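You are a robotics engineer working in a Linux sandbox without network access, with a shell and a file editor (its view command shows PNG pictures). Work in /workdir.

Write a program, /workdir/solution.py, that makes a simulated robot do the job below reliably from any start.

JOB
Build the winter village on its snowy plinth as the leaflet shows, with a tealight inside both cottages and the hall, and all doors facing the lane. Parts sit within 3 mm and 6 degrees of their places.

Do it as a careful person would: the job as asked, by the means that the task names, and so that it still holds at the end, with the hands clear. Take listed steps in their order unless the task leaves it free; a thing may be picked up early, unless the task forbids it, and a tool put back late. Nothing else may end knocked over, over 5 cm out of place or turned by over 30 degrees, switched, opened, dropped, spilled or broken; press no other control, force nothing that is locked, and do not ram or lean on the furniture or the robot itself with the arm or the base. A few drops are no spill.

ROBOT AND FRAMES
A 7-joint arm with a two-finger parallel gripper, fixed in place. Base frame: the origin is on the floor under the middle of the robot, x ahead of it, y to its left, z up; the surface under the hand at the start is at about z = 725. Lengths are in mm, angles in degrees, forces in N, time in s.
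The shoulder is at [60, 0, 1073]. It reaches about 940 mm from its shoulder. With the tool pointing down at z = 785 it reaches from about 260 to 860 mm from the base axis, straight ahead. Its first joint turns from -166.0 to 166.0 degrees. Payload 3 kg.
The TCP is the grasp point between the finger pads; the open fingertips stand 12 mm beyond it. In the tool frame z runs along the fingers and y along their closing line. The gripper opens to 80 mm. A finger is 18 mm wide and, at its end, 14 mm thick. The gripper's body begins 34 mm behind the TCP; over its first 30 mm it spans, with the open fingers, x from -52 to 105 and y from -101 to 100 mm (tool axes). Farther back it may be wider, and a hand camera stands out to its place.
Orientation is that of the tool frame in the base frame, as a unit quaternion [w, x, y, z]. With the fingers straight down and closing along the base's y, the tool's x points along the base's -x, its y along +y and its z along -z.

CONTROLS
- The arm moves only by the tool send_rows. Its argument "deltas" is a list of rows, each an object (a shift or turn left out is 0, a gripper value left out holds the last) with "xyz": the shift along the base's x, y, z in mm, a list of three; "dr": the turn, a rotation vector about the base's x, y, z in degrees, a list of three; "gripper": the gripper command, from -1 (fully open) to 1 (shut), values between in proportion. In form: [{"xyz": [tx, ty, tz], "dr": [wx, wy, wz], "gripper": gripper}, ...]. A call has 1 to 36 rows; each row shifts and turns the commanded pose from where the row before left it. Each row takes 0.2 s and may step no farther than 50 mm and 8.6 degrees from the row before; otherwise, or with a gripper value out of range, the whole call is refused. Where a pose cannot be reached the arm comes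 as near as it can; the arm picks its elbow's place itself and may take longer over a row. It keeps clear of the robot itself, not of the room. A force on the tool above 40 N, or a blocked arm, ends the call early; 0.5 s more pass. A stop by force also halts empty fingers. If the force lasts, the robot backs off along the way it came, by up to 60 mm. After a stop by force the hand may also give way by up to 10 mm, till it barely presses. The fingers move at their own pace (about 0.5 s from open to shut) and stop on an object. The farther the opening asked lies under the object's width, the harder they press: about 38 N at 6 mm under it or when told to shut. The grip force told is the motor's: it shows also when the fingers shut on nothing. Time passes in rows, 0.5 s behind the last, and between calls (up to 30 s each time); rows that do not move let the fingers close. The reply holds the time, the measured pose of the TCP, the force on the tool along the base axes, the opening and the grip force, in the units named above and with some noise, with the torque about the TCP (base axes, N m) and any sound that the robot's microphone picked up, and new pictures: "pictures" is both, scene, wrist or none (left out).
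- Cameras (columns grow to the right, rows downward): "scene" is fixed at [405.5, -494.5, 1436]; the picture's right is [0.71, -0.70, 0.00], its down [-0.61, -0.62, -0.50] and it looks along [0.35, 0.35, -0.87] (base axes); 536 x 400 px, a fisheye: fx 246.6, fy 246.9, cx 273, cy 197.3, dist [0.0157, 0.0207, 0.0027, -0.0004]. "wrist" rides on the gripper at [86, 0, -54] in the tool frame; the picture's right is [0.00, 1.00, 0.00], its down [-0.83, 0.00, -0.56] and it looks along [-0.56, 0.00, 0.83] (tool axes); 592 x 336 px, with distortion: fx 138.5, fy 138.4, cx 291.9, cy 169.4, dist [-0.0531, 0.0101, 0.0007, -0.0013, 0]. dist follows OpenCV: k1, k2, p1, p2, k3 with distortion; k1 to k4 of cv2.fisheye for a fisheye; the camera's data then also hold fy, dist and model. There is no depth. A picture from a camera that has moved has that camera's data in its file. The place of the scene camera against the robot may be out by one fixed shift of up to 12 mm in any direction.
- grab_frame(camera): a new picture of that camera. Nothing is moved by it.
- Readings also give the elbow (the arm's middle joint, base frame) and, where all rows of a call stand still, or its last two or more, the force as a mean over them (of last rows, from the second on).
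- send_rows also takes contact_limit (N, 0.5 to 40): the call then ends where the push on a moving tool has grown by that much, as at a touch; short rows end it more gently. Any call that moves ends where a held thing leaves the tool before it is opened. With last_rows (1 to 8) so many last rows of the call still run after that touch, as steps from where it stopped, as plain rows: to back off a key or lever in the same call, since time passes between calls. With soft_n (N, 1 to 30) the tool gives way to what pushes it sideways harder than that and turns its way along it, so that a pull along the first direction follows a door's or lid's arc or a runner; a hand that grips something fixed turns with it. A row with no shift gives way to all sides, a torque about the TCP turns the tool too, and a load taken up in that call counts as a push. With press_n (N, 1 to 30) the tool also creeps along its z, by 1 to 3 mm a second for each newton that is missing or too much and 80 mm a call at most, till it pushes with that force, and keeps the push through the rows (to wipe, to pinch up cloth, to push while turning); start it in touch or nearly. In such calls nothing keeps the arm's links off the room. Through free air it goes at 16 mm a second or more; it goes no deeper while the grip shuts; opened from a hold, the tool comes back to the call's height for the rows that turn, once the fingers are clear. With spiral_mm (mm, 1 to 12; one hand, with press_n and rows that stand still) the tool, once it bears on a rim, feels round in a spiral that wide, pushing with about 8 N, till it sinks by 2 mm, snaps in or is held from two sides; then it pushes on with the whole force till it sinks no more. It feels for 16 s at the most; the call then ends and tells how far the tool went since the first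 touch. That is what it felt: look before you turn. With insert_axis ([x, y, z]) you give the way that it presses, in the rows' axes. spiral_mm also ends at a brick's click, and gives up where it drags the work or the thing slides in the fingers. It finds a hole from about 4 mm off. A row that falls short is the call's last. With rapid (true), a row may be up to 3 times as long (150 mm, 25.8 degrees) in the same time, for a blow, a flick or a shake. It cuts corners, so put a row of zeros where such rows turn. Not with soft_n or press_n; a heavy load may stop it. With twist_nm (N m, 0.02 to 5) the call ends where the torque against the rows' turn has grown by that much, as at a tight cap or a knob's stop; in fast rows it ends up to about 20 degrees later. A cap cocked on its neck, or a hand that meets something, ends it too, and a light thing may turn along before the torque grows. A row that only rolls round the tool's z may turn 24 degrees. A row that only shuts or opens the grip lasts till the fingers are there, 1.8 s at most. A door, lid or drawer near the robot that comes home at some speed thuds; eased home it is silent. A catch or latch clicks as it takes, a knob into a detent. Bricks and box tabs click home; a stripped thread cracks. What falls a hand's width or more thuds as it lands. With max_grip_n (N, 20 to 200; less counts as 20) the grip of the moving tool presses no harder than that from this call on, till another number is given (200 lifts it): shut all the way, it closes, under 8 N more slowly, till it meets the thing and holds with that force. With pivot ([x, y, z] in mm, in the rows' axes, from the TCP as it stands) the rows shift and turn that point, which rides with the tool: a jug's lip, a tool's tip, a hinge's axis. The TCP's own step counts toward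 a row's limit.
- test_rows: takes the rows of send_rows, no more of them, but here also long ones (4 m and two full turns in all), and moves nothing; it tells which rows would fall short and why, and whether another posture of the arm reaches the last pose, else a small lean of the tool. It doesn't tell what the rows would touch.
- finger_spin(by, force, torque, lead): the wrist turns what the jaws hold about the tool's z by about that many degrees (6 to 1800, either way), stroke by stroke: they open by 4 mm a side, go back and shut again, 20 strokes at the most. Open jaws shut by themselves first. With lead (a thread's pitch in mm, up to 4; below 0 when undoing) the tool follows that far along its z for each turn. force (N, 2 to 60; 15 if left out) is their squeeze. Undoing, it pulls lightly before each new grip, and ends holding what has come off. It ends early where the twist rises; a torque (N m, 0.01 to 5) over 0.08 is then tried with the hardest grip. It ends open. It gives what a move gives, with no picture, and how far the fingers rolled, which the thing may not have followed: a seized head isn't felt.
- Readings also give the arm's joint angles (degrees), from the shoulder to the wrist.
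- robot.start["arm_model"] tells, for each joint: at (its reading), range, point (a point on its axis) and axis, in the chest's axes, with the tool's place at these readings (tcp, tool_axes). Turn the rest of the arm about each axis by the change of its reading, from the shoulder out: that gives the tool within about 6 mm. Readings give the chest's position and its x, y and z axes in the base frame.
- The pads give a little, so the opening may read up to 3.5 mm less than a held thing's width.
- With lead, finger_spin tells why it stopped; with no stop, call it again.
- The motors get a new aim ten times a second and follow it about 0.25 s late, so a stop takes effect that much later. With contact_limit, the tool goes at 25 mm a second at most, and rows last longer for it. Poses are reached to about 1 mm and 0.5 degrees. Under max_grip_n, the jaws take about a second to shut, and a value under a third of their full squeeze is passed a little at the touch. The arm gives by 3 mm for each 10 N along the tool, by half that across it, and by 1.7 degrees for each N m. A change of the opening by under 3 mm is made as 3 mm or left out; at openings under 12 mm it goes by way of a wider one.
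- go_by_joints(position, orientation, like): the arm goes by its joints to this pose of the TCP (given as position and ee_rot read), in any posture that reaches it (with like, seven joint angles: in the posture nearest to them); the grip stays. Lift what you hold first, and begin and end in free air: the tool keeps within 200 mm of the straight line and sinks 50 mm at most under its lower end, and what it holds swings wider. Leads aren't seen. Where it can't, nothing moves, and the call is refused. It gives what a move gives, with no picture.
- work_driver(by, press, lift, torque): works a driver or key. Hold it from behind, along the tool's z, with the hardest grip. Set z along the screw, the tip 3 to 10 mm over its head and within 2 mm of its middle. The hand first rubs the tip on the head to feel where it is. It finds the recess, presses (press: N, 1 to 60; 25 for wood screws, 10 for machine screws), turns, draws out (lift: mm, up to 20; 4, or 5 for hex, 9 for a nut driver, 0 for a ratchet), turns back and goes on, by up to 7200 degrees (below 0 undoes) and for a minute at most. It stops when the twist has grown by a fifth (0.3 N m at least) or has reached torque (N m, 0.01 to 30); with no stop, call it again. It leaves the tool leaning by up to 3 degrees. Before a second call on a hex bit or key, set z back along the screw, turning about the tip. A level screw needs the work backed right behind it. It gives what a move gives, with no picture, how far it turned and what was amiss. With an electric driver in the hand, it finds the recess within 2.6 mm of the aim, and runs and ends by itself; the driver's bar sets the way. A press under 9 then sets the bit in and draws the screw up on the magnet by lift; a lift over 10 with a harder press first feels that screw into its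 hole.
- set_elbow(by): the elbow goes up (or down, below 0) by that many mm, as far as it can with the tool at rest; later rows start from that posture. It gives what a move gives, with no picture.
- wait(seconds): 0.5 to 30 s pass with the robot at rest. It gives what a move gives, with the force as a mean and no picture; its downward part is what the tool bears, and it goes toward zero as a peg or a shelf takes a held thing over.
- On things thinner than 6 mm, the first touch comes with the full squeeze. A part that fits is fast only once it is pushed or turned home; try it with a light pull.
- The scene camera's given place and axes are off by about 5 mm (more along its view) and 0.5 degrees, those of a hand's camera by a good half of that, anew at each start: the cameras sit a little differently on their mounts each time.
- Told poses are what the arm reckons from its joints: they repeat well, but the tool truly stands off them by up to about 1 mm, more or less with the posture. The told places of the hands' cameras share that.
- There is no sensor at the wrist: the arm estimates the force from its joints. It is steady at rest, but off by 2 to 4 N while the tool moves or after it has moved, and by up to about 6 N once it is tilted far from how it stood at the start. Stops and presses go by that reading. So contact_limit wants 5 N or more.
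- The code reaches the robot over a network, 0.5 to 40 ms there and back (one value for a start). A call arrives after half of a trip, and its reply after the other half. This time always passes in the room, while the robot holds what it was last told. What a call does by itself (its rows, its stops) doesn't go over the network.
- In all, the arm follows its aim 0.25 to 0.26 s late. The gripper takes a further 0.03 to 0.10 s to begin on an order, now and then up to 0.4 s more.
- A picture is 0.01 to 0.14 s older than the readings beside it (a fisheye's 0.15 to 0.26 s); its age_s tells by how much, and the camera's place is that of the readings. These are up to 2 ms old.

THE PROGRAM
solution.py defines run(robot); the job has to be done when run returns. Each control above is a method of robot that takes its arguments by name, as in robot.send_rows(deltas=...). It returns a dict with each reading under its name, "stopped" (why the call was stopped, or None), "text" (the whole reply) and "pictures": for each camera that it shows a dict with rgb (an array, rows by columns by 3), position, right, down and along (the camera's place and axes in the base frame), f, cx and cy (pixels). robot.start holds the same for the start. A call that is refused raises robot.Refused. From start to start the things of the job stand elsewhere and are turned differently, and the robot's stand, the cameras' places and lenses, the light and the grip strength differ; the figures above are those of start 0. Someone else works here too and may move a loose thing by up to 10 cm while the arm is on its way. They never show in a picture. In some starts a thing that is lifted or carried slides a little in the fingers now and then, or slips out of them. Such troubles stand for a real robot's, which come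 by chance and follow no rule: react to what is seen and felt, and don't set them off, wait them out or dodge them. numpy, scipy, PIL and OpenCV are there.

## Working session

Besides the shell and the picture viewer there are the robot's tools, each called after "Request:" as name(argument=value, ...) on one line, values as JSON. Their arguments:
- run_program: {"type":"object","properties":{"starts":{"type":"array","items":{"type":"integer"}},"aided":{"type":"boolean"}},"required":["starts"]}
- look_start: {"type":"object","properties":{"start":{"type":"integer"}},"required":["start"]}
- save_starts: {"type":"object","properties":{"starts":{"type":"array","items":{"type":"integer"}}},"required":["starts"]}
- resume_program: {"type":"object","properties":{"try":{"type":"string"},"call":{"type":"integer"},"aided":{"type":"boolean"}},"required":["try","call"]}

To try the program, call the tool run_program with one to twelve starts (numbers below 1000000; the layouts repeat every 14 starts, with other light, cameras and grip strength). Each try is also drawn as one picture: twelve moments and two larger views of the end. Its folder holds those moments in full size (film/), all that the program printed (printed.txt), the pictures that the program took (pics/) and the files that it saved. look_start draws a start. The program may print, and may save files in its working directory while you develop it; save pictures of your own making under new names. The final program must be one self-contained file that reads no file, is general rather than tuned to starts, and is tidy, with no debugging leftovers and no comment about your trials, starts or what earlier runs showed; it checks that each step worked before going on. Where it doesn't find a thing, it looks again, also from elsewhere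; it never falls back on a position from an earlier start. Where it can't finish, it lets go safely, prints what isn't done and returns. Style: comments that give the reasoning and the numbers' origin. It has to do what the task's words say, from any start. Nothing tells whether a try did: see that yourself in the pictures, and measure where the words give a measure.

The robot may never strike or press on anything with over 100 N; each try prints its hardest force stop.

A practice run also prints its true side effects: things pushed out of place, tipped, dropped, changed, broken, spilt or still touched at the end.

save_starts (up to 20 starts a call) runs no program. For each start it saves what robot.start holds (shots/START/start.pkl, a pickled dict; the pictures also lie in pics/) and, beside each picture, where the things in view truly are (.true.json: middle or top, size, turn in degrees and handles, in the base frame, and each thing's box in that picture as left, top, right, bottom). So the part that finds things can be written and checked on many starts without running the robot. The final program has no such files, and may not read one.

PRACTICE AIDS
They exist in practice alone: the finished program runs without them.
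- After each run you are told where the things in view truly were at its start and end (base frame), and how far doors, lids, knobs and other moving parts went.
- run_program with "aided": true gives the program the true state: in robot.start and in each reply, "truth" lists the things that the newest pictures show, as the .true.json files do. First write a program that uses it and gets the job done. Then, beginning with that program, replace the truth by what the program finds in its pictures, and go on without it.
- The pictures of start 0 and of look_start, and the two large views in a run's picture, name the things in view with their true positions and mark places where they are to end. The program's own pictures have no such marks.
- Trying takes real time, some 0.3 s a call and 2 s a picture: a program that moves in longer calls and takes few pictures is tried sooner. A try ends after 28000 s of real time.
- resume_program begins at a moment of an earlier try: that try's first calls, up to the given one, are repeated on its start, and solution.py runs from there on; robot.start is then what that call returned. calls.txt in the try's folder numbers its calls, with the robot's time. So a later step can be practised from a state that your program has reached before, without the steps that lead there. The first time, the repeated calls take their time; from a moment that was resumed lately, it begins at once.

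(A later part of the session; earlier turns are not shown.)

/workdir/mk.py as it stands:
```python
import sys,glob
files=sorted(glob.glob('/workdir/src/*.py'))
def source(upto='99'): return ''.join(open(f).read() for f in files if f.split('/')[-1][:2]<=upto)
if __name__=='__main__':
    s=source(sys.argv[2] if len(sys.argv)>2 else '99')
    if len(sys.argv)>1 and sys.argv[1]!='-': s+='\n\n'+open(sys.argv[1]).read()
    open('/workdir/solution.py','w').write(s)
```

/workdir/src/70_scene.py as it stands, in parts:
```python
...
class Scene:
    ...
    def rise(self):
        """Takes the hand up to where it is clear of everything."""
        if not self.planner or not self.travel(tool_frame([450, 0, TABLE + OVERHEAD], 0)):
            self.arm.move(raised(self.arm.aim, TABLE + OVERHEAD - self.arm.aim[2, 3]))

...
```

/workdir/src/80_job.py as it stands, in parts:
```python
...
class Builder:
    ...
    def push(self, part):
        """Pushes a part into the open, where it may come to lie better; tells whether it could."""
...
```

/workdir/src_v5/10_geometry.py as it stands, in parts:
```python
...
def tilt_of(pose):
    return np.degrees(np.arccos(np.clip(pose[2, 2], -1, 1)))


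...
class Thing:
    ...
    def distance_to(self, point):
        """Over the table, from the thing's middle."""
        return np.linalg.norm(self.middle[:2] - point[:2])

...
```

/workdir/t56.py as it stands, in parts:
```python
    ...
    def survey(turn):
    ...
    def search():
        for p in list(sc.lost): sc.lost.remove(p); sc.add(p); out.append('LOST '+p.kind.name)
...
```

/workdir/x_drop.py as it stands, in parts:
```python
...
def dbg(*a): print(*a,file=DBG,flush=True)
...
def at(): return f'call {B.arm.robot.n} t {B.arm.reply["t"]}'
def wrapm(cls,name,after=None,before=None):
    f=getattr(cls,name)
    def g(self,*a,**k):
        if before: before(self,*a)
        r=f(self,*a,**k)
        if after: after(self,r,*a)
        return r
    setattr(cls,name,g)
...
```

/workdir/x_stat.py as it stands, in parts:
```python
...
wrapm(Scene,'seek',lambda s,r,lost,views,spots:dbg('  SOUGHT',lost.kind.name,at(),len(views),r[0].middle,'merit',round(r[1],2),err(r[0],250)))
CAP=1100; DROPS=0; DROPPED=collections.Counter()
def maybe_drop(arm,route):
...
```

Request:
run_program(starts=[61,56,59,62], aided=true)

```text
start 61: the program ran to its end; ended at 130 s after 75 calls; force stops 0; side effects: none; picture: runs/032_start61/film.png
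truly, at the start (base frame, mm): snowy plinth middle [503.0, 291.0, 736.0], turned -45.0 degrees; battery tealight middle [657.0, 383.0, 743.0], turned 135.0 degrees; red cottage middle [790.0, -141.0, 756.0], turned -145.0 degrees; short snowy roof middle [742.0, 65.0, 754.0], turned 102.0 degrees; battery tealight middle [781.0, 256.0, 743.0], turned -50.0 degrees; cream church hall middle [192.0, 396.0, 756.0], turned 107.0 degrees; long snowy roof middle [285.0, 503.0, 755.0], turned 76.0 degrees; battery tealight middle [727.0, 305.0, 743.0], turned 11.0 degrees; blue cottage middle [313.0, 676.0, 756.0], turned -163.0 degrees; short snowy roof middle [656.0, -89.0, 754.0], turned -90.0 degrees; cream church tower middle [223.0, 736.0, 769.0], turned 48.0 degrees; brown belfry middle [158.0, 549.0, 744.0], turned 176.0 degrees; teal spire middle [245.0, 628.0, 756.0], turned 43.0 degrees; green wooden fir middle [921.0, 182.0, 762.0], turned 52.0 degrees; green wooden fir middle [848.0, -25.0, 762.0], turned 39.0 degrees; green wooden fir middle [904.0, 43.0, 762.0], turned -58.0 degrees
truly, at the end (base frame, mm): snowy plinth middle [503.0, 291.0, 736.0], turned -45.0 degrees; battery tealight middle [657.0, 383.0, 743.0], turned 135.0 degrees; red cottage middle [790.0, -141.0, 756.0], turned -145.0 degrees; short snowy roof middle [742.0, 65.0, 754.0], turned 102.0 degrees; battery tealight middle [781.0, 256.0, 743.0], turned -50.0 degrees; cream church hall middle [192.0, 396.0, 756.0], turned 107.0 degrees; long snowy roof middle [285.0, 503.0, 755.0], turned 76.0 degrees; battery tealight middle [727.0, 305.0, 743.0], turned 11.0 degrees; blue cottage middle [313.0, 676.0, 756.0], turned -163.0 degrees; short snowy roof middle [656.0, -89.0, 754.0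], turned -90.0 degrees; cream church tower middle [223.0, 736.0, 769.0], turned 48.0 degrees; brown belfry middle [158.0, 549.0, 744.0], turned 176.0 degrees; teal spire middle [245.0, 628.0, 756.0], turned 43.0 degrees; green wooden fir middle [921.0, 182.0, 762.0], turned 52.0 degrees; green wooden fir middle [848.0, -25.0, 762.0], turned 39.0 degrees; green wooden fir middle [904.0, 43.0, 762.0], turned -58.0 degrees
{}
cpu 18 built 0 calls 75 + 0

start 56: the program ran to its end; ended at 301 s after 172 calls; force stops 0; side effects: none; picture: runs/032_start56/film.png
truly, at the start (base frame, mm): snowy plinth middle [424.0, 363.0, 736.0], turned -46.0 degrees; battery tealight middle [512.0, 522.0, 743.0], turned 78.0 degrees; red cottage middle [731.0, 59.0, 756.0], turned -147.0 degrees; short snowy roof middle [865.0, 290.0, 754.0], turned -41.0 degrees; battery tealight middle [438.0, 546.0, 743.0], turned 130.0 degrees; cream church hall middle [171.0, 390.0, 756.0], turned 136.0 degrees; long snowy roof middle [219.0, 645.0, 755.0], turned -60.0 degrees; battery tealight middle [758.0, 297.0, 743.0], turned 134.0 degrees; blue cottage middle [327.0, 680.0, 756.0], turned 59.0 degrees; short snowy roof middle [608.0, 21.0, 754.0], turned 131.0 degrees; cream church tower middle [-12.0, 661.0, 769.0], turned -57.0 degrees; brown belfry middle [181.0, 533.0, 744.0], turned 1.0 degrees; teal spire middle [43.0, 601.0, 756.0], turned -3.0 degrees; green wooden fir middle [641.0, 174.0, 762.0], turned 132.0 degrees; green wooden fir middle [701.0, -56.0, 762.0], turned 30.0 degrees; green wooden fir middle [873.0, 72.0, 762.0], turned -102.0 degrees
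truly, at the end (base frame, mm): snowy plinth middle [424.0, 363.0, 736.0], turned -46.0 degrees; battery tealight middle [512.0, 522.0, 743.0], turned 78.0 degrees; red cottage middle [731.0, 59.0, 756.0], turned -147.0 degrees; short snowy roof middle [865.0, 290.0, 754.0], turned -41.0 degrees; battery tealight middle [438.0, 546.0, 743.0], turned 130.0 degrees; cream church hall middle [171.0, 390.0, 756.0], turned 136.0 degrees; long snowy roof middle [219.0, 645.0, 755.0], turned -60.0 degrees; battery tealight middle [758.0, 297.0, 743.0], turned 134.0 degrees; blue cottage middle [327.0, 680.0, 756.0], turned 59.0 degrees; short snowy roof middle [608.0, 21.0, 754.0], turned 131.0 degrees; cream church tower middle [-12.0, 661.0, 769.0], turned -57.0 degrees; brown belfry middle [181.0, 533.0, 744.0], turned 1.0 degrees; teal spire middle [43.0, 601.0, 756.0], turned -3.0 degrees; green wooden fir middle [247.0, 457.0, 777.0], turned 87.0 degrees; green wooden fir middle [484.0, 271.0, 777.0], turned 89.0 degrees; green wooden fir middle [507.0, 187.0, 777.0], turned -122.0 degrees
{}
cpu 58 built 3 calls 172 + 0

start 59: the program ran to its end; ended at 322 s after 186 calls; force stops 0; side effects: none; picture: runs/032_start59/film.png
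truly, at the start (base frame, mm): snowy plinth middle [391.0, -161.0, 736.0], turned 87.0 degrees; battery tealight middle [629.0, -43.0, 743.0], turned 17.0 degrees; red cottage middle [643.0, -633.0, 756.0], turned -21.0 degrees; short snowy roof middle [337.0, -564.0, 754.0], turned -26.0 degrees; battery tealight middle [583.0, -124.0, 743.0], turned 174.0 degrees; cream church hall middle [312.0, 224.0, 756.0], turned 31.0 degrees; long snowy roof middle [478.0, 163.0, 755.0], turned -61.0 degrees; battery tealight middle [587.0, -342.0, 743.0], turned -122.0 degrees; blue cottage middle [679.0, 286.0, 756.0], turned 82.0 degrees; short snowy roof middle [414.0, -675.0, 754.0], turned 89.0 degrees; cream church tower middle [316.0, 351.0, 769.0], turned 3.0 degrees; brown belfry middle [610.0, 59.0, 744.0], turned -127.0 degrees; teal spire middle [567.0, 338.0, 756.0], turned -14.0 degrees; green wooden fir middle [641.0, -439.0, 762.0], turned -22.0 degrees; green wooden fir middle [594.0, -536.0, 762.0], turned -91.0 degrees; green wooden fir middle [718.0, -541.0, 762.0], turned 167.0 degrees
truly, at the end (base frame, mm): snowy plinth middle [391.0, -161.0, 736.0], turned 87.0 degrees; battery tealight middle [629.0, -43.0, 743.0], turned 17.0 degrees; red cottage middle [643.0, -633.0, 756.0], turned -21.0 degrees; short snowy roof middle [337.0, -564.0, 754.0], turned -26.0 degrees; battery tealight middle [583.0, -124.0, 743.0], turned 174.0 degrees; cream church hall middle [312.0, 224.0, 756.0], turned 31.0 degrees; long snowy roof middle [478.0, 163.0, 755.0], turned -61.0 degrees; battery tealight middle [587.0, -342.0, 743.0], turned -122.0 degrees; blue cottage middle [679.0, 286.0, 756.0], turned 82.0 degrees; short snowy roof middle [414.0,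 -675.0, 754.0], turned 89.0 degrees; cream church tower middle [316.0, 351.0, 769.0], turned 3.0 degrees; brown belfry middle [610.0, 59.0, 744.0], turned -127.0 degrees; teal spire middle [567.0, 338.0, 756.0], turned -14.0 degrees; green wooden fir middle [416.0, -55.0, 777.0], turned -99.0 degrees; green wooden fir middle [444.0, -354.0, 777.0], turned -21.0 degrees; green wooden fir middle [462.0, 21.0, 777.0], turned 164.0 degrees
{}
cpu 64 built 3 calls 186 + 0

start 62: the program ran to its end; ended at 129 s after 77 calls; force stops 0; side effects: none; picture: runs/032_start62/film.png
truly, at the start (base frame, mm): snowy plinth middle [461.0, 309.0, 736.0], turned -51.0 degrees; battery tealight middle [553.0, 446.0, 743.0], turned -27.0 degrees; red cottage middle [823.0, -33.0, 756.0], turned -77.0 degrees; short snowy roof middle [698.0, 132.0, 754.0], turned 129.0 degrees; battery tealight middle [662.0, 424.0, 743.0], turned -139.0 degrees; cream church hall middle [129.0, 471.0, 756.0], turned -155.0 degrees; long snowy roof middle [254.0, 553.0, 755.0], turned -42.0 degrees; battery tealight middle [889.0, 138.0, 743.0], turned 70.0 degrees; blue cottage middle [300.0, 694.0, 756.0], turned -82.0 degrees; short snowy roof middle [678.0, -95.0, 754.0], turned -142.0 degrees; cream church tower middle [155.0, 623.0, 769.0], turned -178.0 degrees; brown belfry middle [280.0, 798.0, 744.0], turned 50.0 degrees; teal spire middle [335.0, 591.0, 756.0], turned 155.0 degrees; green wooden fir middle [781.0, 170.0, 762.0], turned 160.0 degrees; green wooden fir middle [602.0, 57.0, 762.0], turned 74.0 degrees; green wooden fir middle [730.0, -10.0, 762.0], turned 54.0 degrees
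truly, at the end (base frame, mm): snowy plinth middle [461.0, 309.0, 736.0], turned -51.0 degrees; battery tealight middle [553.0, 446.0, 743.0], turned -27.0 degrees; red cottage middle [823.0, -33.0, 756.0], turned -77.0 degrees; short snowy roof middle [698.0, 132.0, 754.0], turned 129.0 degrees; battery tealight middle [662.0, 424.0, 743.0], turned -139.0 degrees; cream church hall middle [129.0, 471.0, 756.0], turned -155.0 degrees; long snowy roof middle [254.0, 553.0, 755.0], turned -42.0 degrees; battery tealight middle [889.0, 138.0, 743.0], turned 70.0 degrees; blue cottage middle [300.0, 694.0, 756.0], turned -82.0 degrees; short snowy roof middle [678.0, -95.0, 754.0], turned -142.0 degrees; cream church tower middle [155.0, 623.0, 769.0], turned -178.0 degrees; brown belfry middle [280.0, 798.0, 744.0], turned 50.0 degrees; teal spire middle [335.0, 591.0, 756.0], turned 155.0 degrees; green wooden fir middle [781.0, 170.0, 762.0], turned 160.0 degrees; green wooden fir middle [602.0, 57.0, 762.0], turned 74.0 degrees; green wooden fir middle [730.0, -10.0, 762.0], turned 54.0 degrees
{}
cpu 18 built 0 calls 77 + 0
```

```bash
cd /workdir && python ev.py 032 | cut -c1-900; grep -h "FOUND\|pick" runs/032_start5[69]/debug.txt | cut -c1-130
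```

```text
== 032_start56 3 | last:  INSPECTED call 169 t 287.7 3
NOTE toppled fir [873.4  72.5 762.6] True; lost fir@57 e37 t0/0; NOTE toppled lamp [730.5 339.9 762.6] False; seek fir@72 m0.94 e2 t0/0
== 032_start59 3 | last:  INSPECTED call 184 t 316.1 3
NOTE toppled fir [ 594.8 -537.8  763. ] True; lost fir@59 e42 t0/0; seek fir@76 m0.98 e2 t0/0
== 032_start61 0 | last:  INSPECTED call 73 t 125.3 0
NOTE toppled fir [850.1 -24.6 763.1] False; NOTE toppled lamp [785.4 184.6 763.1] False
== 032_start62 0 | last:  INSPECTED call 73 t 122.4 0
NOTE toppled fir [782.1 169.9 763.3] False
  FOUND fir [875.4  36.5 762.6] call 72 t 120.7 err [0.4 0.5 0.6] yaw 0.0 tilt 0/0
 pick fir call 83 t 156.3 merit 0.26 lean 0 h 60 gap 19.8 of 20 err [-0.5  0.4  1.8] yaw 0.0 tilt 0/0
 pick fir call 106 t 193.3 merit 0.29 lean 0 h 60 gap 19.8 of 20 err [0.3 0.5 0.3] yaw 0.0 tilt 0/0
 pick fir call 129 t 228.2 merit 0.17 lean -12 h 61 gap 19.8 of 20 err [0.4 0.8 0.6] yaw 0.0 tilt 0/1
  FOUND fir [ 564.  -566.7  763. ] call 76 t 131.2 err [ 0.  -0.7  1. ] yaw 0.0 tilt 0/0
 pick fir call 87 t 169.4 merit 0.28 lean 0 h 60 gap 19.4 of 20 err [ 0.1 -0.4  1. ] yaw 0.0 tilt 0/0
 pick fir call 108 t 200.2 merit 0.26 lean 0 h 60 gap 19.7 of 20 err [ 0.1 -0.6  0.9] yaw 0.0 tilt 0/0
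 pick fir call 134 t 242.6 merit 0.01 lean 24 h 63 gap 19.7 of 20 err [-0.3  0.   1.4] yaw 0.0 tilt 0/0
```

```bash
cd /workdir && cat x_stat.py > x_drop.py && cat >> x_drop.py <<'E'
CAP=600
wrapm(Builder,'push',lambda b,r,part:dbg('NOTE push',part.kind.name,at(),r))
wrapm(Planner,'plan_push',lambda p,r,part,things:r and dbg('NOTE plan lean',round(180-tilt_of(r[0])),'r',round(part.distance_to(p.kinematics.shoulder)),r[0][:3,3],r[1][:3,3]))
def main(b):
    sc,arm=b.scene,b.arm; sc.survey(0)
    for part in sorted(sc.loose,key=lambda p:-p.distance_to(arm.kinematics.shoulder))[:5]:
        try: b.push(part); sc.search()
        except Setback: sc.search()
    sc.rise()
E
python mk.py x_drop.py
```

```text
(no output)
```

Request:
run_program(starts=[59,62], aided=true)

```text
start 59: the program ran to its end; ended at 339 s after 153 calls; force stops 0; side effects: none; picture: runs/033_start59/film.png
truly, at the start (base frame, mm): snowy plinth middle [391.0, -161.0, 736.0], turned 87.0 degrees; battery tealight middle [629.0, -43.0, 743.0], turned 17.0 degrees; red cottage middle [643.0, -633.0, 756.0], turned -21.0 degrees; short snowy roof middle [337.0, -564.0, 754.0], turned -26.0 degrees; battery tealight middle [583.0, -124.0, 743.0], turned 174.0 degrees; cream church hall middle [312.0, 224.0, 756.0], turned 31.0 degrees; long snowy roof middle [478.0, 163.0, 755.0], turned -61.0 degrees; battery tealight middle [587.0, -342.0, 743.0], turned -122.0 degrees; blue cottage middle [679.0, 286.0, 756.0], turned 82.0 degrees; short snowy roof middle [414.0, -675.0, 754.0], turned 89.0 degrees; cream church tower middle [316.0, 351.0, 769.0], turned 3.0 degrees; brown belfry middle [610.0, 59.0, 744.0], turned -127.0 degrees; teal spire middle [567.0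, 338.0, 756.0], turned -14.0 degrees; green wooden fir middle [641.0, -439.0, 762.0], turned -22.0 degrees; green wooden fir middle [594.0, -536.0, 762.0], turned -91.0 degrees; green wooden fir middle [718.0, -541.0, 762.0], turned 167.0 degrees
truly, at the end (base frame, mm): snowy plinth middle [391.0, -161.0, 736.0], turned 87.0 degrees; battery tealight middle [629.0, -43.0, 743.0], turned 17.0 degrees; red cottage middle [643.0, -633.0, 756.0], turned -21.0 degrees; short snowy roof middle [337.0, -561.0, 754.0], turned -23.0 degrees; battery tealight middle [583.0, -124.0, 743.0], turned 174.0 degrees; cream church hall middle [312.0, 224.0, 756.0], turned 31.0 degrees; long snowy roof middle [478.0, 163.0, 755.0], turned -61.0 degrees; battery tealight middle [587.0, -342.0, 743.0], turned -122.0 degrees; blue cottage middle [679.0, 286.0, 756.0], turned 82.0 degrees; short snowy roof middle [369.0, -640.0, 754.0], turned 101.0 degrees; cream church tower middle [316.0, 351.0, 769.0], turned 3.0 degrees; brown belfry middle [610.0, 59.0, 744.0], turned -127.0 degrees; teal spire middle [567.0, 338.0, 756.0], turned -14.0 degrees; green wooden fir middle [658.0, -450.0, 762.0], turned -28.0 degrees; green wooden fir middle [571.0, -523.0, 762.0], turned -86.0 degrees; green wooden fir middle [697.0, -556.0, 762.0], turned 168.0 degrees
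None
cpu 77 built 0 calls 153 + 0

start 62: the program ran to its end; ended at 343 s after 146 calls; force stops 0; side effects: none; picture: runs/033_start62/film.png
truly, at the start (base frame, mm): snowy plinth middle [461.0, 309.0, 736.0], turned -51.0 degrees; battery tealight middle [553.0, 446.0, 743.0], turned -27.0 degrees; red cottage middle [823.0, -33.0, 756.0], turned -77.0 degrees; short snowy roof middle [698.0, 132.0, 754.0], turned 129.0 degrees; battery tealight middle [662.0, 424.0, 743.0], turned -139.0 degrees; cream church hall middle [129.0, 471.0, 756.0], turned -155.0 degrees; long snowy roof middle [254.0, 553.0, 755.0], turned -42.0 degrees; battery tealight middle [889.0, 138.0, 743.0], turned 70.0 degrees; blue cottage middle [300.0, 694.0, 756.0], turned -82.0 degrees; short snowy roof middle [678.0, -95.0, 754.0], turned -142.0 degrees; cream church tower middle [155.0, 623.0, 769.0], turned -178.0 degrees; brown belfry middle [280.0, 798.0, 744.0], turned 50.0 degrees; teal spire middle [335.0, 591.0, 756.0], turned 155.0 degrees; green wooden fir middle [781.0, 170.0, 762.0], turned 160.0 degrees; green wooden fir middle [602.0, 57.0, 762.0], turned 74.0 degrees; green wooden fir middle [730.0, -10.0, 762.0], turned 54.0 degrees
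truly, at the end (base frame, mm): snowy plinth middle [461.0, 309.0, 736.0], turned -51.0 degrees; battery tealight middle [553.0, 446.0, 743.0], turned -27.0 degrees; red cottage middle [818.0, -17.0, 756.0], turned -75.0 degrees; short snowy roof middle [698.0, 132.0, 754.0], turned 129.0 degrees; battery tealight middle [662.0, 424.0, 743.0], turned -139.0 degrees; cream church hall middle [129.0, 471.0, 756.0], turned -155.0 degrees; long snowy roof middle [254.0, 553.0, 755.0], turned -42.0 degrees; battery tealight middle [882.0, 118.0, 743.0], turned 75.0 degrees; blue cottage middle [300.0, 694.0, 756.0], turned -82.0 degrees; short snowy roof middle [678.0, -95.0, 754.0], turned -142.0 degrees; cream church tower middle [155.0, 623.0, 769.0], turned -178.0 degrees; brown belfry middle [289.0, 784.0, 744.0], turned 45.0 degrees; teal spire middle [335.0, 591.0, 756.0], turned 155.0 degrees; green wooden fir middle [781.0, 170.0, 762.0], turned 160.0 degrees; green wooden fir middle [602.0, 57.0, 762.0], turned 74.0 degrees; green wooden fir middle [730.0, -10.0, 762.0], turned 54.0 degrees
None
cpu 98 built 0 calls 146 + 0
```

```bash
cd /workdir && python ev.py 033 | cut -c1-1500
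```

```text
== 033_start59 0 | last:   FOUND fir [ 658.3 -450.3  763.3] call 150 t 324.4 err [ 0.3 -0.3  1.
NOTE push red cottage call 52 t 93.4 False; NOTE plan lean 25 r 854 [ 739.3 -510.6  775.8] [ 707.3 -529.1  775.8]; lost fir@60 e3 t0/0; NOTE push fir call 63 t 139.5 True; seek fir@78 m1.1 e3 t0/0; NOTE plan lean 0 r 763 [ 363.3 -727.2  741.3] [ 389.4 -701.   741.3]; lost short roof@82 e1 t0/0; NOTE push short roof call 85 t 189.6 True; seek short roof@102 m1.12 e1 t0/0; NOTE plan lean 0 r 758 [ 623.3 -554.2  768.3] [ 591.2 -535.7  768.3]; lost fir@107 e2 t0/0; NOTE push fir call 110 t 251.7 True; seek fir@125 m1.06 e2 t0/0; NOTE plan lean 0 r 730 [ 615.2 -414.   768.3] [ 651.  -423.6  768.3]; lost fir@131 e2 t0/0; NOTE push fir call 134 t 300.0 True; seek fir@150 m1.1 e2 t0/0
== 033_start62 0 | last:   FOUND fence [766.9 254.8 743.7] call 143 t 324.3 no truth
NOTE plan lean 25 r 841 [902.7 177.8 756.1] [876.5 151.6 756.1]; lost tealight@50 e1 t0/0; NOTE push tealight call 53 t 106.1 True; seek tealight@69 m0.82 e1 t1/0; NOTE push lamp call 69 t 129.0 False; NOTE plan lean 25 r 827 [261.5 841.6 772.3] [261.5 804.6 772.3]; lost belfry@74 e1 t0/0; NOTE push belfry call 77 t 181.3 True; seek belfry@92 m1.25 e0 t0/0; NOTE plan lean 0 r 764 [839.2 -91.  753.2] [829.6 -55.3 753.2]; lost red cottage@97 e1 t0/0; NOTE push red cottage call 100 t 241.0 True; seek red cottage@117 m1.19 e0 t180/0; NOTE plan lean 0 r 745 [729.2 191.4 771.2] [729.2 228.4 771.2]; lost fence@121; NOTE push fence call 124 t 296.8 True; seek fence@143 m0.7
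```

```bash
cd /workdir && rm -rf runs/032_* runs/033_*/log.pkl; sed -i 's/^CAP=1100/CAP=1400/' x_stat.py && python mk.py x_stat.py
```

```text
(no output)
```

Request:
run_program(starts=[52,62,63,64,65,66,67,71], aided=true)

```text
start 52: the program ran to its end; ended at 999 s after 620 calls; force stops 0; side effects: none; picture: runs/034_start52/film.png
truly, at the start (base frame, mm): snowy plinth middle [372.0, 381.0, 736.0], turned -40.0 degrees; battery tealight middle [217.0, 737.0, 743.0], turned -3.0 degrees; red cottage middle [799.0, 72.0, 756.0], turned -43.0 degrees; short snowy roof middle [646.0, 31.0, 754.0], turned 113.0 degrees; battery tealight middle [701.0, 302.0, 743.0], turned -142.0 degrees; cream church hall middle [60.0, 519.0, 756.0], turned -39.0 degrees; long snowy roof middle [149.0, 646.0, 755.0], turned -30.0 degrees; battery tealight middle [389.0, 605.0, 743.0], turned -15.0 degrees; blue cottage middle [-15.0, 607.0, 756.0], turned -79.0 degrees; short snowy roof middle [500.0, 118.0, 754.0], turned -47.0 degrees; cream church tower middle [8.0, 467.0, 769.0], turned -140.0 degrees; brown belfry middle [120.0, 792.0, 744.0], turned 28.0 degrees; teal spire middle [345.0, 813.0, 756.0], turned 129.0 degrees; green wooden fir middle [398.0, 130.0, 762.0], turned -42.0 degrees; green wooden fir middle [770.0, 233.0, 762.0], turned -95.0 degrees; green wooden fir middle [574.0, 82.0, 762.0], turned 135.0 degrees
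truly, at the end (base frame, mm): snowy plinth middle [372.0, 381.0, 736.0], turned -40.0 degrees; red cottage middle [271.0, 517.0, 771.0], turned -40.0 degrees; short snowy roof middle [271.0, 517.0, 824.0], turned 140.0 degrees; cream church hall middle [430.0, 398.0, 771.0], turned -40.0 degrees; long snowy roof middle [430.0, 399.0, 825.0], turned -40.0 degrees; blue cottage middle [526.0, 304.0, 771.0], turned -40.0 degrees; short snowy roof middle [526.0, 304.0, 824.0], turned -40.0 degrees; cream church tower middle [356.0, 459.0, 784.0], turned -40.0 degrees; brown belfry middle [356.0, 460.0, 840.0], turned -40.0 degrees; teal spire middle [357.0, 460.0, 884.0], turned 50.0 degrees; green wooden fir middle [442.0, 296.0, 777.0], turned -67.0 degrees; green wooden fir middle [187.0, 455.0, 777.0], turned -135.0 degrees; green wooden fir middle [474.0, 215.0, 777.0], turned -175.0 degrees; black lamp post middle [386.0, 280.0, 777.0], turned -127.0 degrees; black lamp post middle [242.0, 409.0, 777.0], turned -142.0 degrees; brown picket fence middle [305.0, 355.0, 759.0], turned -40.0 degrees
{}
cpu 137 built 18 calls 620 + 0

start 62: the program ran to its end; ended at 923 s after 564 calls; force stops 0; side effects: none; picture: runs/034_start62/film.png
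truly, at the start (base frame, mm): snowy plinth middle [461.0, 309.0, 736.0], turned -51.0 degrees; battery tealight middle [553.0, 446.0, 743.0], turned -27.0 degrees; red cottage middle [823.0, -33.0, 756.0], turned -77.0 degrees; short snowy roof middle [698.0, 132.0, 754.0], turned 129.0 degrees; battery tealight middle [662.0, 424.0, 743.0], turned -139.0 degrees; cream church hall middle [129.0, 471.0, 756.0], turned -155.0 degrees; long snowy roof middle [254.0, 553.0, 755.0], turned -42.0 degrees; battery tealight middle [889.0, 138.0, 743.0], turned 70.0 degrees; blue cottage middle [300.0, 694.0, 756.0], turned -82.0 degrees; short snowy roof middle [678.0, -95.0, 754.0], turned -142.0 degrees; cream church tower middle [155.0, 623.0, 769.0], turned -178.0 degrees; brown belfry middle [280.0, 798.0, 744.0], turned 50.0 degrees; teal spire middle [335.0, 591.0, 756.0], turned 155.0 degrees; green wooden fir middle [781.0, 170.0, 762.0], turned 160.0 degrees; green wooden fir middle [602.0, 57.0, 762.0], turned 74.0 degrees; green wooden fir middle [730.0, -10.0, 762.0], turned 54.0 degrees
truly, at the end (base frame, mm): snowy plinth middle [461.0, 309.0, 736.0], turned -51.0 degrees; red cottage middle [387.0, 463.0, 771.0], turned -51.0 degrees; short snowy roof middle [388.0, 463.0, 824.0], turned 129.0 degrees; cream church hall middle [522.0, 314.0, 771.0], turned -51.0 degrees; long snowy roof middle [522.0, 314.0, 825.0], turned -51.0 degrees; blue cottage middle [598.0, 204.0, 771.0], turned -51.0 degrees; short snowy roof middle [598.0, 205.0, 824.0], turned -51.0 degrees; cream church tower middle [461.0, 389.0, 784.0], turned -51.0 degrees; brown belfry middle [461.0, 389.0, 840.0], turned 39.0 degrees; teal spire middle [461.0, 389.0, 884.0],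 turned 39.0 degrees; green wooden fir middle [514.0, 214.0, 777.0], turned 124.0 degrees; green wooden fir middle [530.0, 126.0, 777.0], turned 128.0 degrees; green wooden fir middle [292.0, 417.0, 777.0], turned 18.0 degrees; black lamp post middle [455.0, 207.0, 777.0], turned -126.0 degrees; black lamp post middle [338.0, 361.0, 777.0], turned 26.0 degrees; brown picket fence middle [390.0, 297.0, 759.0], turned 129.0 degrees
{}
cpu 145 built 18 calls 564 + 0

start 63: the program ran to its end; ended at 2265 s after 1191 calls; force stops 0; side effects: none; picture: runs/034_start63/film.png
truly, at the start (base frame, mm): snowy plinth middle [484.0, 259.0, 736.0], turned -45.0 degrees; battery tealight middle [240.0, 623.0, 743.0], turned 121.0 degrees; red cottage middle [946.0, 54.0, 756.0], turned -147.0 degrees; short snowy roof middle [827.0, 219.0, 754.0], turned 48.0 degrees; battery tealight middle [737.0, 124.0, 743.0], turned -13.0 degrees; cream church hall middle [272.0, 220.0, 756.0], turned 158.0 degrees; long snowy roof middle [416.0, 706.0, 755.0], turned -18.0 degrees; battery tealight middle [545.0, 418.0, 743.0], turned 35.0 degrees; blue cottage middle [308.0, 471.0, 756.0], turned 136.0 degrees; short snowy roof middle [659.0, -98.0, 754.0], turned 78.0 degrees; cream church tower middle [67.0, 662.0, 769.0], turned -33.0 degrees; brown belfry middle [178.0, 386.0, 744.0], turned 105.0 degrees; teal spire middle [193.0, 470.0, 756.0], turned -96.0 degrees; green wooden fir middle [405.0, 65.0, 762.0], turned -153.0 degrees; green wooden fir middle [650.0, 306.0, 762.0], turned 156.0 degrees; green wooden fir middle [729.0, -45.0, 762.0], turned 151.0 degrees
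truly, at the end (base frame, mm): snowy plinth middle [484.0, 259.0, 736.0], turned -45.0 degrees; red cottage middle [394.0, 403.0, 771.0], turned -44.0 degrees; short snowy roof middle [632.0, 169.0, 824.0], turned -44.0 degrees; cream church hall middle [543.0, 271.0, 771.0], turned -44.0 degrees; long snowy roof middle [543.0, 271.0, 825.0], turned 136.0 degrees; blue cottage middle [632.0, 169.0, 771.0], turned -45.0 degrees; short snowy roof middle [394.0, 403.0, 824.0], turned 136.0 degrees; cream church tower middle [475.0, 337.0, 784.0], turned -45.0 degrees; brown belfry middle [475.0, 336.0, 840.0], turned 45.0 degrees; teal spire middle [475.0, 336.0, 884.0], turned -135.0 degrees; green wooden fir middle [304.0, 348.0, 777.0], turned 178.0 degrees; green wooden fir middle [573.0, 85.0, 777.0], turned -173.0 degrees; green wooden fir middle [547.0, 169.0, 777.0], turned -17.0 degrees; black lamp post middle [356.0, 297.0, 777.0], turned -23.0 degrees; black lamp post middle [489.0, 157.0, 778.0], turned 113.0 degrees; brown picket fence middle [415.0, 239.0, 759.0], turned 136.0 degrees
{"red cottage's tealight": 'the hand met something'}
cpu 437 built 17 calls 1191 + 0

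start 64: the program ran to its end; ended at 878 s after 548 calls; force stops 0; side effects: none; picture: runs/034_start64/film.png
truly, at the start (base frame, mm): snowy plinth middle [433.0, 250.0, 736.0], turned -40.0 degrees; battery tealight middle [599.0, 387.0, 743.0], turned -121.0 degrees; red cottage middle [822.0, 84.0, 756.0], turned 30.0 degrees; short snowy roof middle [678.0, 64.0, 754.0], turned -87.0 degrees; battery tealight middle [396.0, 584.0, 743.0], turned 179.0 degrees; cream church hall middle [167.0, 460.0, 756.0], turned -34.0 degrees; long snowy roof middle [279.0, 554.0, 755.0], turned -171.0 degrees; battery tealight middle [457.0, 451.0, 743.0], turned -149.0 degrees; blue cottage middle [362.0, 779.0, 756.0], turned 47.0 degrees; short snowy roof middle [692.0, -86.0, 754.0], turned -76.0 degrees; cream church tower middle [220.0, 631.0, 769.0], turned -51.0 degrees; brown belfry middle [47.0, 460.0, 744.0], turned 134.0 degrees; teal spire middle [39.0, 545.0, 756.0], turned 49.0 degrees; green wooden fir middle [754.0, -11.0, 762.0], turned 177.0 degrees; green wooden fir middle [814.0, 338.0, 762.0], turned 21.0 degrees; green wooden fir middle [675.0, 282.0, 762.0], turned -113.0 degrees
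truly, at the end (base frame, mm): snowy plinth middle [433.0, 250.0, 736.0], turned -40.0 degrees; red cottage middle [331.0, 387.0, 771.0], turned -40.0 degrees; short snowy roof middle [588.0, 174.0, 824.0], turned -40.0 degrees; cream church hall middle [491.0, 267.0, 771.0], turned -40.0 degrees; long snowy roof middle [491.0, 267.0, 825.0], turned 140.0 degrees; blue cottage middle [588.0, 173.0, 771.0], turned -40.0 degrees; short snowy roof middle [332.0, 387.0, 824.0], turned -40.0 degrees; cream church tower middle [418.0, 329.0, 784.0], turned -40.0 degrees; brown belfry middle [418.0, 329.0, 840.0], turned -40.0 degrees; teal spire middle [417.0, 329.0, 884.0], turned -40.0 degrees; green wooden fir middle [247.0, 324.0, 777.0], turned 152.0 degrees; green wooden fir middle [535.0, 85.0, 777.0], turned 42.0 degrees; green wooden fir middle [503.0, 167.0, 777.0], turned -63.0 degrees; black lamp post middle [302.0, 278.0, 777.0], turned 85.0 degrees; black lamp post middle [447.0, 151.0, 777.0], turned 123.0 degrees; brown picket fence middle [366.0, 225.0, 759.0], turned 140.0 degrees
{}
cpu 133 built 18 calls 548 + 0

start 65: the program ran to its end; ended at 866 s after 550 calls; force stops 0; side effects: none; picture: runs/034_start65/film.png
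truly, at the start (base frame, mm): snowy plinth middle [451.0, -14.0, 736.0], turned -92.0 degrees; battery tealight middle [648.0, 202.0, 743.0], turned 21.0 degrees; red cottage middle [359.0, -523.0, 756.0], turned 44.0 degrees; short snowy roof middle [476.0, -386.0, 754.0], turned 32.0 degrees; battery tealight middle [631.0, 111.0, 743.0], turned -13.0 degrees; cream church hall middle [334.0, 282.0, 756.0], turned -33.0 degrees; long snowy roof middle [673.0, 320.0, 755.0], turned 104.0 degrees; battery tealight middle [708.0, -336.0, 743.0], turned 121.0 degrees; blue cottage middle [471.0, 302.0, 756.0], turned -178.0 degrees; short snowy roof middle [695.0, -480.0, 754.0], turned -168.0 degrees; cream church tower middle [328.0, 414.0, 769.0], turned -91.0 degrees; brown belfry middle [372.0, 506.0, 744.0], turned -94.0 degrees; teal spire middle [458.0, 464.0, 756.0], turned -50.0 degrees; green wooden fir middle [763.0, -264.0, 762.0], turned 92.0 degrees; green wooden fir middle [302.0, -194.0, 762.0], turned -178.0 degrees; green wooden fir middle [366.0, -437.0, 762.0], turned -161.0 degrees
truly, at the end (base frame, mm): snowy plinth middle [451.0, -14.0, 736.0], turned -92.0 degrees; red cottage middle [498.0, 149.0, 771.0], turned -92.0 degrees; short snowy roof middle [498.0, 149.0, 824.0], turned 88.0 degrees; cream church hall middle [500.0, -50.0, 771.0], turned -92.0 degrees; long snowy roof middle [500.0, -49.0, 825.0], turned 88.0 degrees; blue cottage middle [485.0, -183.0, 771.0], turned -93.0 degrees; short snowy roof middle [485.0, -183.0, 824.0], turned -92.0 degrees; cream church tower middle [503.0, 46.0, 784.0], turned -92.0 degrees; brown belfry middle [503.0, 46.0, 840.0], turned 177.0 degrees; teal spire middle [502.0, 46.0, 884.0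], turned -3.0 degrees; green wooden fir middle [382.0, -197.0, 777.0], turned 60.0 degrees; green wooden fir middle [428.0, -121.0, 777.0], turned -106.0 degrees; green wooden fir middle [397.0, 179.0, 777.0], turned -178.0 degrees; black lamp post middle [393.0, 106.0, 777.0], turned 39.0 degrees; black lamp post middle [380.0, -87.0, 777.0], turned 134.0 degrees; brown picket fence middle [391.0, 23.0, 759.0], turned 88.0 degrees
{}
cpu 115 built 18 calls 550 + 0

start 66: the program ran to its end; ended at 913 s after 583 calls; force stops 0; side effects: none; picture: runs/034_start66/film.png
truly, at the start (base frame, mm): snowy plinth middle [372.0, 381.0, 736.0], turned -40.0 degrees; battery tealight middle [217.0, 737.0, 743.0], turned -3.0 degrees; red cottage middle [799.0, 72.0, 756.0], turned -43.0 degrees; short snowy roof middle [646.0, 31.0, 754.0], turned 113.0 degrees; battery tealight middle [701.0, 302.0, 743.0], turned -142.0 degrees; cream church hall middle [60.0, 519.0, 756.0], turned -39.0 degrees; long snowy roof middle [149.0, 646.0, 755.0], turned -30.0 degrees; battery tealight middle [389.0, 605.0, 743.0], turned -15.0 degrees; blue cottage middle [-15.0, 607.0, 756.0], turned -79.0 degrees; short snowy roof middle [500.0, 118.0, 754.0], turned -47.0 degrees; cream church tower middle [8.0, 467.0, 769.0], turned -140.0 degrees; brown belfry middle [121.0, 792.0, 744.0], turned 28.0 degrees; teal spire middle [345.0, 813.0, 756.0], turned 129.0 degrees; green wooden fir middle [398.0, 130.0, 762.0], turned -42.0 degrees; green wooden fir middle [770.0, 233.0, 762.0], turned -95.0 degrees; green wooden fir middle [574.0, 82.0, 762.0], turned 135.0 degrees
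truly, at the end (base frame, mm): snowy plinth middle [372.0, 381.0, 736.0], turned -40.0 degrees; red cottage middle [271.0, 517.0, 771.0], turned -40.0 degrees; short snowy roof middle [271.0, 518.0, 824.0], turned 140.0 degrees; cream church hall middle [430.0, 397.0, 771.0], turned -40.0 degrees; long snowy roof middle [430.0, 397.0, 825.0], turned -40.0 degrees; blue cottage middle [527.0, 304.0, 771.0], turned -40.0 degrees; short snowy roof middle [527.0, 304.0, 824.0], turned -40.0 degrees; cream church tower middle [356.0, 460.0, 784.0], turned -40.0 degrees; brown belfry middle [357.0, 460.0, 840.0], turned -40.0 degrees; teal spire middle [356.0, 461.0, 884.0], turned 50.0 degrees; green wooden fir middle [442.0, 296.0, 777.0], turned -67.0 degrees; green wooden fir middle [187.0, 456.0, 777.0], turned -135.0 degrees; green wooden fir middle [473.0, 214.0, 777.0], turned -175.0 degrees; black lamp post middle [385.0, 280.0, 777.0], turned -127.0 degrees; black lamp post middle [242.0, 409.0, 777.0], turned -128.0 degrees; brown picket fence middle [305.0, 356.0, 759.0], turned -40.0 degrees
{}
cpu 132 built 18 calls 583 + 0

start 67: the program ran to its end; ended at 978 s after 598 calls; force stops 0; side effects: none; picture: runs/034_start67/film.png
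truly, at the start (base frame, mm): snowy plinth middle [440.0, 286.0, 736.0], turned 132.0 degrees; battery tealight middle [410.0, 716.0, 743.0], turned -133.0 degrees; red cottage middle [671.0, 93.0, 756.0], turned 30.0 degrees; short snowy roof middle [733.0, -46.0, 754.0], turned -10.0 degrees; battery tealight middle [359.0, 603.0, 743.0], turned -39.0 degrees; cream church hall middle [57.0, 485.0, 756.0], turned 46.0 degrees; long snowy roof middle [194.0, 527.0, 755.0], turned -34.0 degrees; battery tealight middle [566.0, 436.0, 743.0], turned 104.0 degrees; blue cottage middle [271.0, 618.0, 756.0], turned -45.0 degrees; short snowy roof middle [617.0, -13.0, 754.0], turned -52.0 degrees; cream church tower middle [221.0, 711.0, 769.0], turned -53.0 degrees; brown belfry middle [130.0, 663.0, 744.0], turned -126.0 degrees; teal spire middle [69.0, 751.0, 756.0], turned -176.0 degrees; green wooden fir middle [641.0, -98.0, 762.0], turned -179.0 degrees; green wooden fir middle [444.0, 62.0, 762.0], turned -93.0 degrees; green wooden fir middle [684.0, 284.0, 762.0], turned 146.0 degrees
truly, at the end (base frame, mm): snowy plinth middle [440.0, 286.0, 736.0], turned 132.0 degrees; red cottage middle [520.0, 137.0, 771.0], turned 132.0 degrees; short snowy roof middle [298.0, 384.0, 824.0], turned -48.0 degrees; cream church hall middle [380.0, 277.0, 771.0], turned 132.0 degrees; long snowy roof middle [381.0, 278.0, 825.0], turned -48.0 degrees; blue cottage middle [298.0, 384.0, 771.0], turned 132.0 degrees; short snowy roof middle [521.0, 137.0, 824.0], turned -48.0 degrees; cream church tower middle [444.0, 207.0, 784.0], turned 132.0 degrees; brown belfry middle [443.0, 206.0, 840.0], turned 132.0 degrees; teal spire middle [444.0, 206.0, 884.0],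 turned 42.0 degrees; green wooden fir middle [612.0, 185.0, 777.0], turned -62.0 degrees; green wooden fir middle [362.0, 465.0, 777.0], turned -126.0 degrees; green wooden fir middle [383.0, 379.0, 777.0], turned 98.0 degrees; black lamp post middle [564.0, 239.0, 777.0], turned 152.0 degrees; black lamp post middle [441.0, 387.0, 777.0], turned 2.0 degrees; brown picket fence middle [510.0, 301.0, 759.0], turned -48.0 degrees
{}
cpu 139 built 18 calls 598 + 0

start 71: the program ran to its end; ended at 1423 s after 839 calls; force stops 0; side effects: none; picture: runs/034_start71/film.png
truly, at the start (base frame, mm): snowy plinth middle [458.0, 354.0, 736.0], turned -45.0 degrees; battery tealight middle [424.0, 603.0, 743.0], turned 20.0 degrees; red cottage middle [640.0, 95.0, 756.0], turned -89.0 degrees; short snowy roof middle [760.0, 190.0, 754.0], turned 46.0 degrees; battery tealight middle [573.0, 464.0, 743.0], turned -76.0 degrees; cream church hall middle [49.0, 570.0, 756.0], turned 5.0 degrees; long snowy roof middle [185.0, 530.0, 755.0], turned 42.0 degrees; battery tealight middle [620.0, 406.0, 743.0], turned -138.0 degrees; blue cottage middle [288.0, 654.0, 756.0], turned -26.0 degrees; short snowy roof middle [677.0, -58.0, 754.0], turned 179.0 degrees; cream church tower middle [210.0, 787.0, 769.0], turned -53.0 degrees; brown belfry middle [444.0, 676.0, 744.0], turned -115.0 degrees; teal spire middle [414.0, 773.0, 756.0], turned -116.0 degrees; green wooden fir middle [402.0, 176.0, 762.0], turned 179.0 degrees; green wooden fir middle [496.0, 65.0, 762.0], turned 94.0 degrees; green wooden fir middle [585.0, -13.0, 762.0], turned -16.0 degrees
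truly, at the end (base frame, mm): snowy plinth middle [459.0, 353.0, 736.0], turned -44.0 degrees; red cottage middle [369.0, 497.0, 771.0], turned -44.0 degrees; short snowy roof middle [606.0, 264.0, 824.0], turned -44.0 degrees; cream church hall middle [518.0, 365.0, 771.0], turned -45.0 degrees; long snowy roof middle [518.0, 366.0, 825.0], turned 135.0 degrees; blue cottage middle [607.0, 264.0, 771.0], turned -44.0 degrees; short snowy roof middle [370.0, 497.0, 824.0], turned 136.0 degrees; cream church tower middle [450.0, 431.0, 784.0], turned -45.0 degrees; brown belfry middle [450.0, 432.0, 840.0], turned -135.0 degrees; teal spire middle [450.0, 431.0, 884.0], turned -45.0 degrees; green wooden fir middle [522.0, 263.0, 777.0], turned 134.0 degrees; green wooden fir middle [547.0, 179.0, 777.0], turned 139.0 degrees; green wooden fir middle [280.0, 442.0, 777.0], turned -46.0 degrees; black lamp post middle [465.0, 251.0, 777.0], turned -70.0 degrees; black lamp post middle [332.0, 391.0, 777.0], turned 77.0 degrees; brown picket fence middle [391.0, 334.0, 759.0], turned -45.0 degrees
{}
cpu 243 built 18 calls 839 + 0
```

```bash
cd /workdir && python ev.py 034 | cut -c1-1200
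```

```text
== 034_start52 18 | last:  INSPECTED call 617 t 980.2 18
!it slipped in the fingers@164; lost hall@164 e52 t0/0; seek hall@179 m1.12 e1 t0/0; aside@252 t0; aside@270 t0; aside@290 t0
== 034_start62 18 | last:  INSPECTED call 561 t 910.0 18
short@351; !a pose is out of reach@351; aside@357 t0; seek spire@376 m1.08 e2 t0/0
== 034_start63 17 | last:  INSPECTED call 1188 t 2247.6 17
!it slipped in the fingers@65; lost tealight@65 e26 t0/0; seek tealight@82 m0.78 e87 t128/0; seek tealight@96 m0.79 e5 t39/0; seek tealight@111 m0.8 e90 t89/0; !the hand met something@127; aside@133 t0; seek tealight@149 m1.11 e1 t1/0; !the hand met something@166; aside@172 t0; seek tealight@190 m1.12 e2 t0/0; !the hand met something@208; aside@217 t0; seek tealight@233 m1.11 e1 t1/0; lost blue cottage@240 e74 t0/0; !parts have been moved@240; seek blue cottage@253 m1.12 e1 t180/0; !the hand met something@269; aside@275 t0; seek tealight@291 m1.09 e1 t0/0; !the hand met something@307; aside@313 t0; seek tealight@329 m1.09 e2 t1/0; !the hand met something@345; aside@351 t0; seek tealight@369 m1.1 e2 t0/0; !the hand met something@387; aside@393 t0; seek tealight@409 m1.1 e1 t1/0; !the hand met something@425; aside@433 t0; seek tealight@449 m1.09 e2 t0/0; !the hand met something@465; aside@471 t0; seek tealight@486 m1.1 e1 t1/0; !the hand met something@501; aside@507 t0; seek tealight@525 m1.1 e1 t0/0; !the hand met something@540; aside@547 t0; seek tealight@562 m1.11 e1 t0/0; !the hand met something@576; aside@582 t0; seek tealight@597 m1.09 e1 t0/0; aside@660 t0; aside@677 t0; !it s
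== 034_start64 18 | last:  INSPECTED call 545 t 868.0 18
aside@369 t0
== 034_start65 18 | last:  INSPECTED call 545 t 849.1 18
slid tealight@60 2.5 e0 t0/0; slid tealight@63 2.5 e1 t0/0; slid fence@377 2.4; slid fence@380 2.4; slid lamp@431 2.5; slid lamp@434 2.5
== 034_start66 18 | last:  INSPECTED call 580 t 895.9 18
lost long roof@143 e66 t0/0; seek long roof@158 m1.19 e1 t0/0; aside@238 t0; aside@258 t0
== 034_start67 18 | last:  INSPECTED call 593 t 962.4 18
lost red cottage@128 e79 t0/0; !parts have been moved@128; seek red cottage@143 m1.24 e2 t180/0; !it has turned in the fingers@364; aside@371 t0; seek spire@390 m1.1 e2 t0/0
== 034_start71 20 | last:  INSPECTED call 836 t 1406.7 18
aside@138 t0; !the hand met something@160; aside@166 t0; lost blue cottage@183 e128 t0/0; seek spire@183 m0.86 e2 t1/0; seek blue cottage@198 m1.1 e1 t180/0; seek blue cottage@212 m1.11 e1 t180/0; !it slipped in the fingers@224; lost spire@224 e70 t0/30; seek spire@246 m0.92 e2 t0/0; lost spire@249 e2 t0/0; seek spire@267 m0.93 e2 t0/0; !it has turned in the fingers@428; aside@437 t0; seek tower@455 m1.29 e1 t0/0; !it slipped in the fingers@493; lost belfry@493 e57 t0/0; seek belfry@510 m1.21 e1 t0/0; aside@552 t0; aside@570 t0; aside@590 t0
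```

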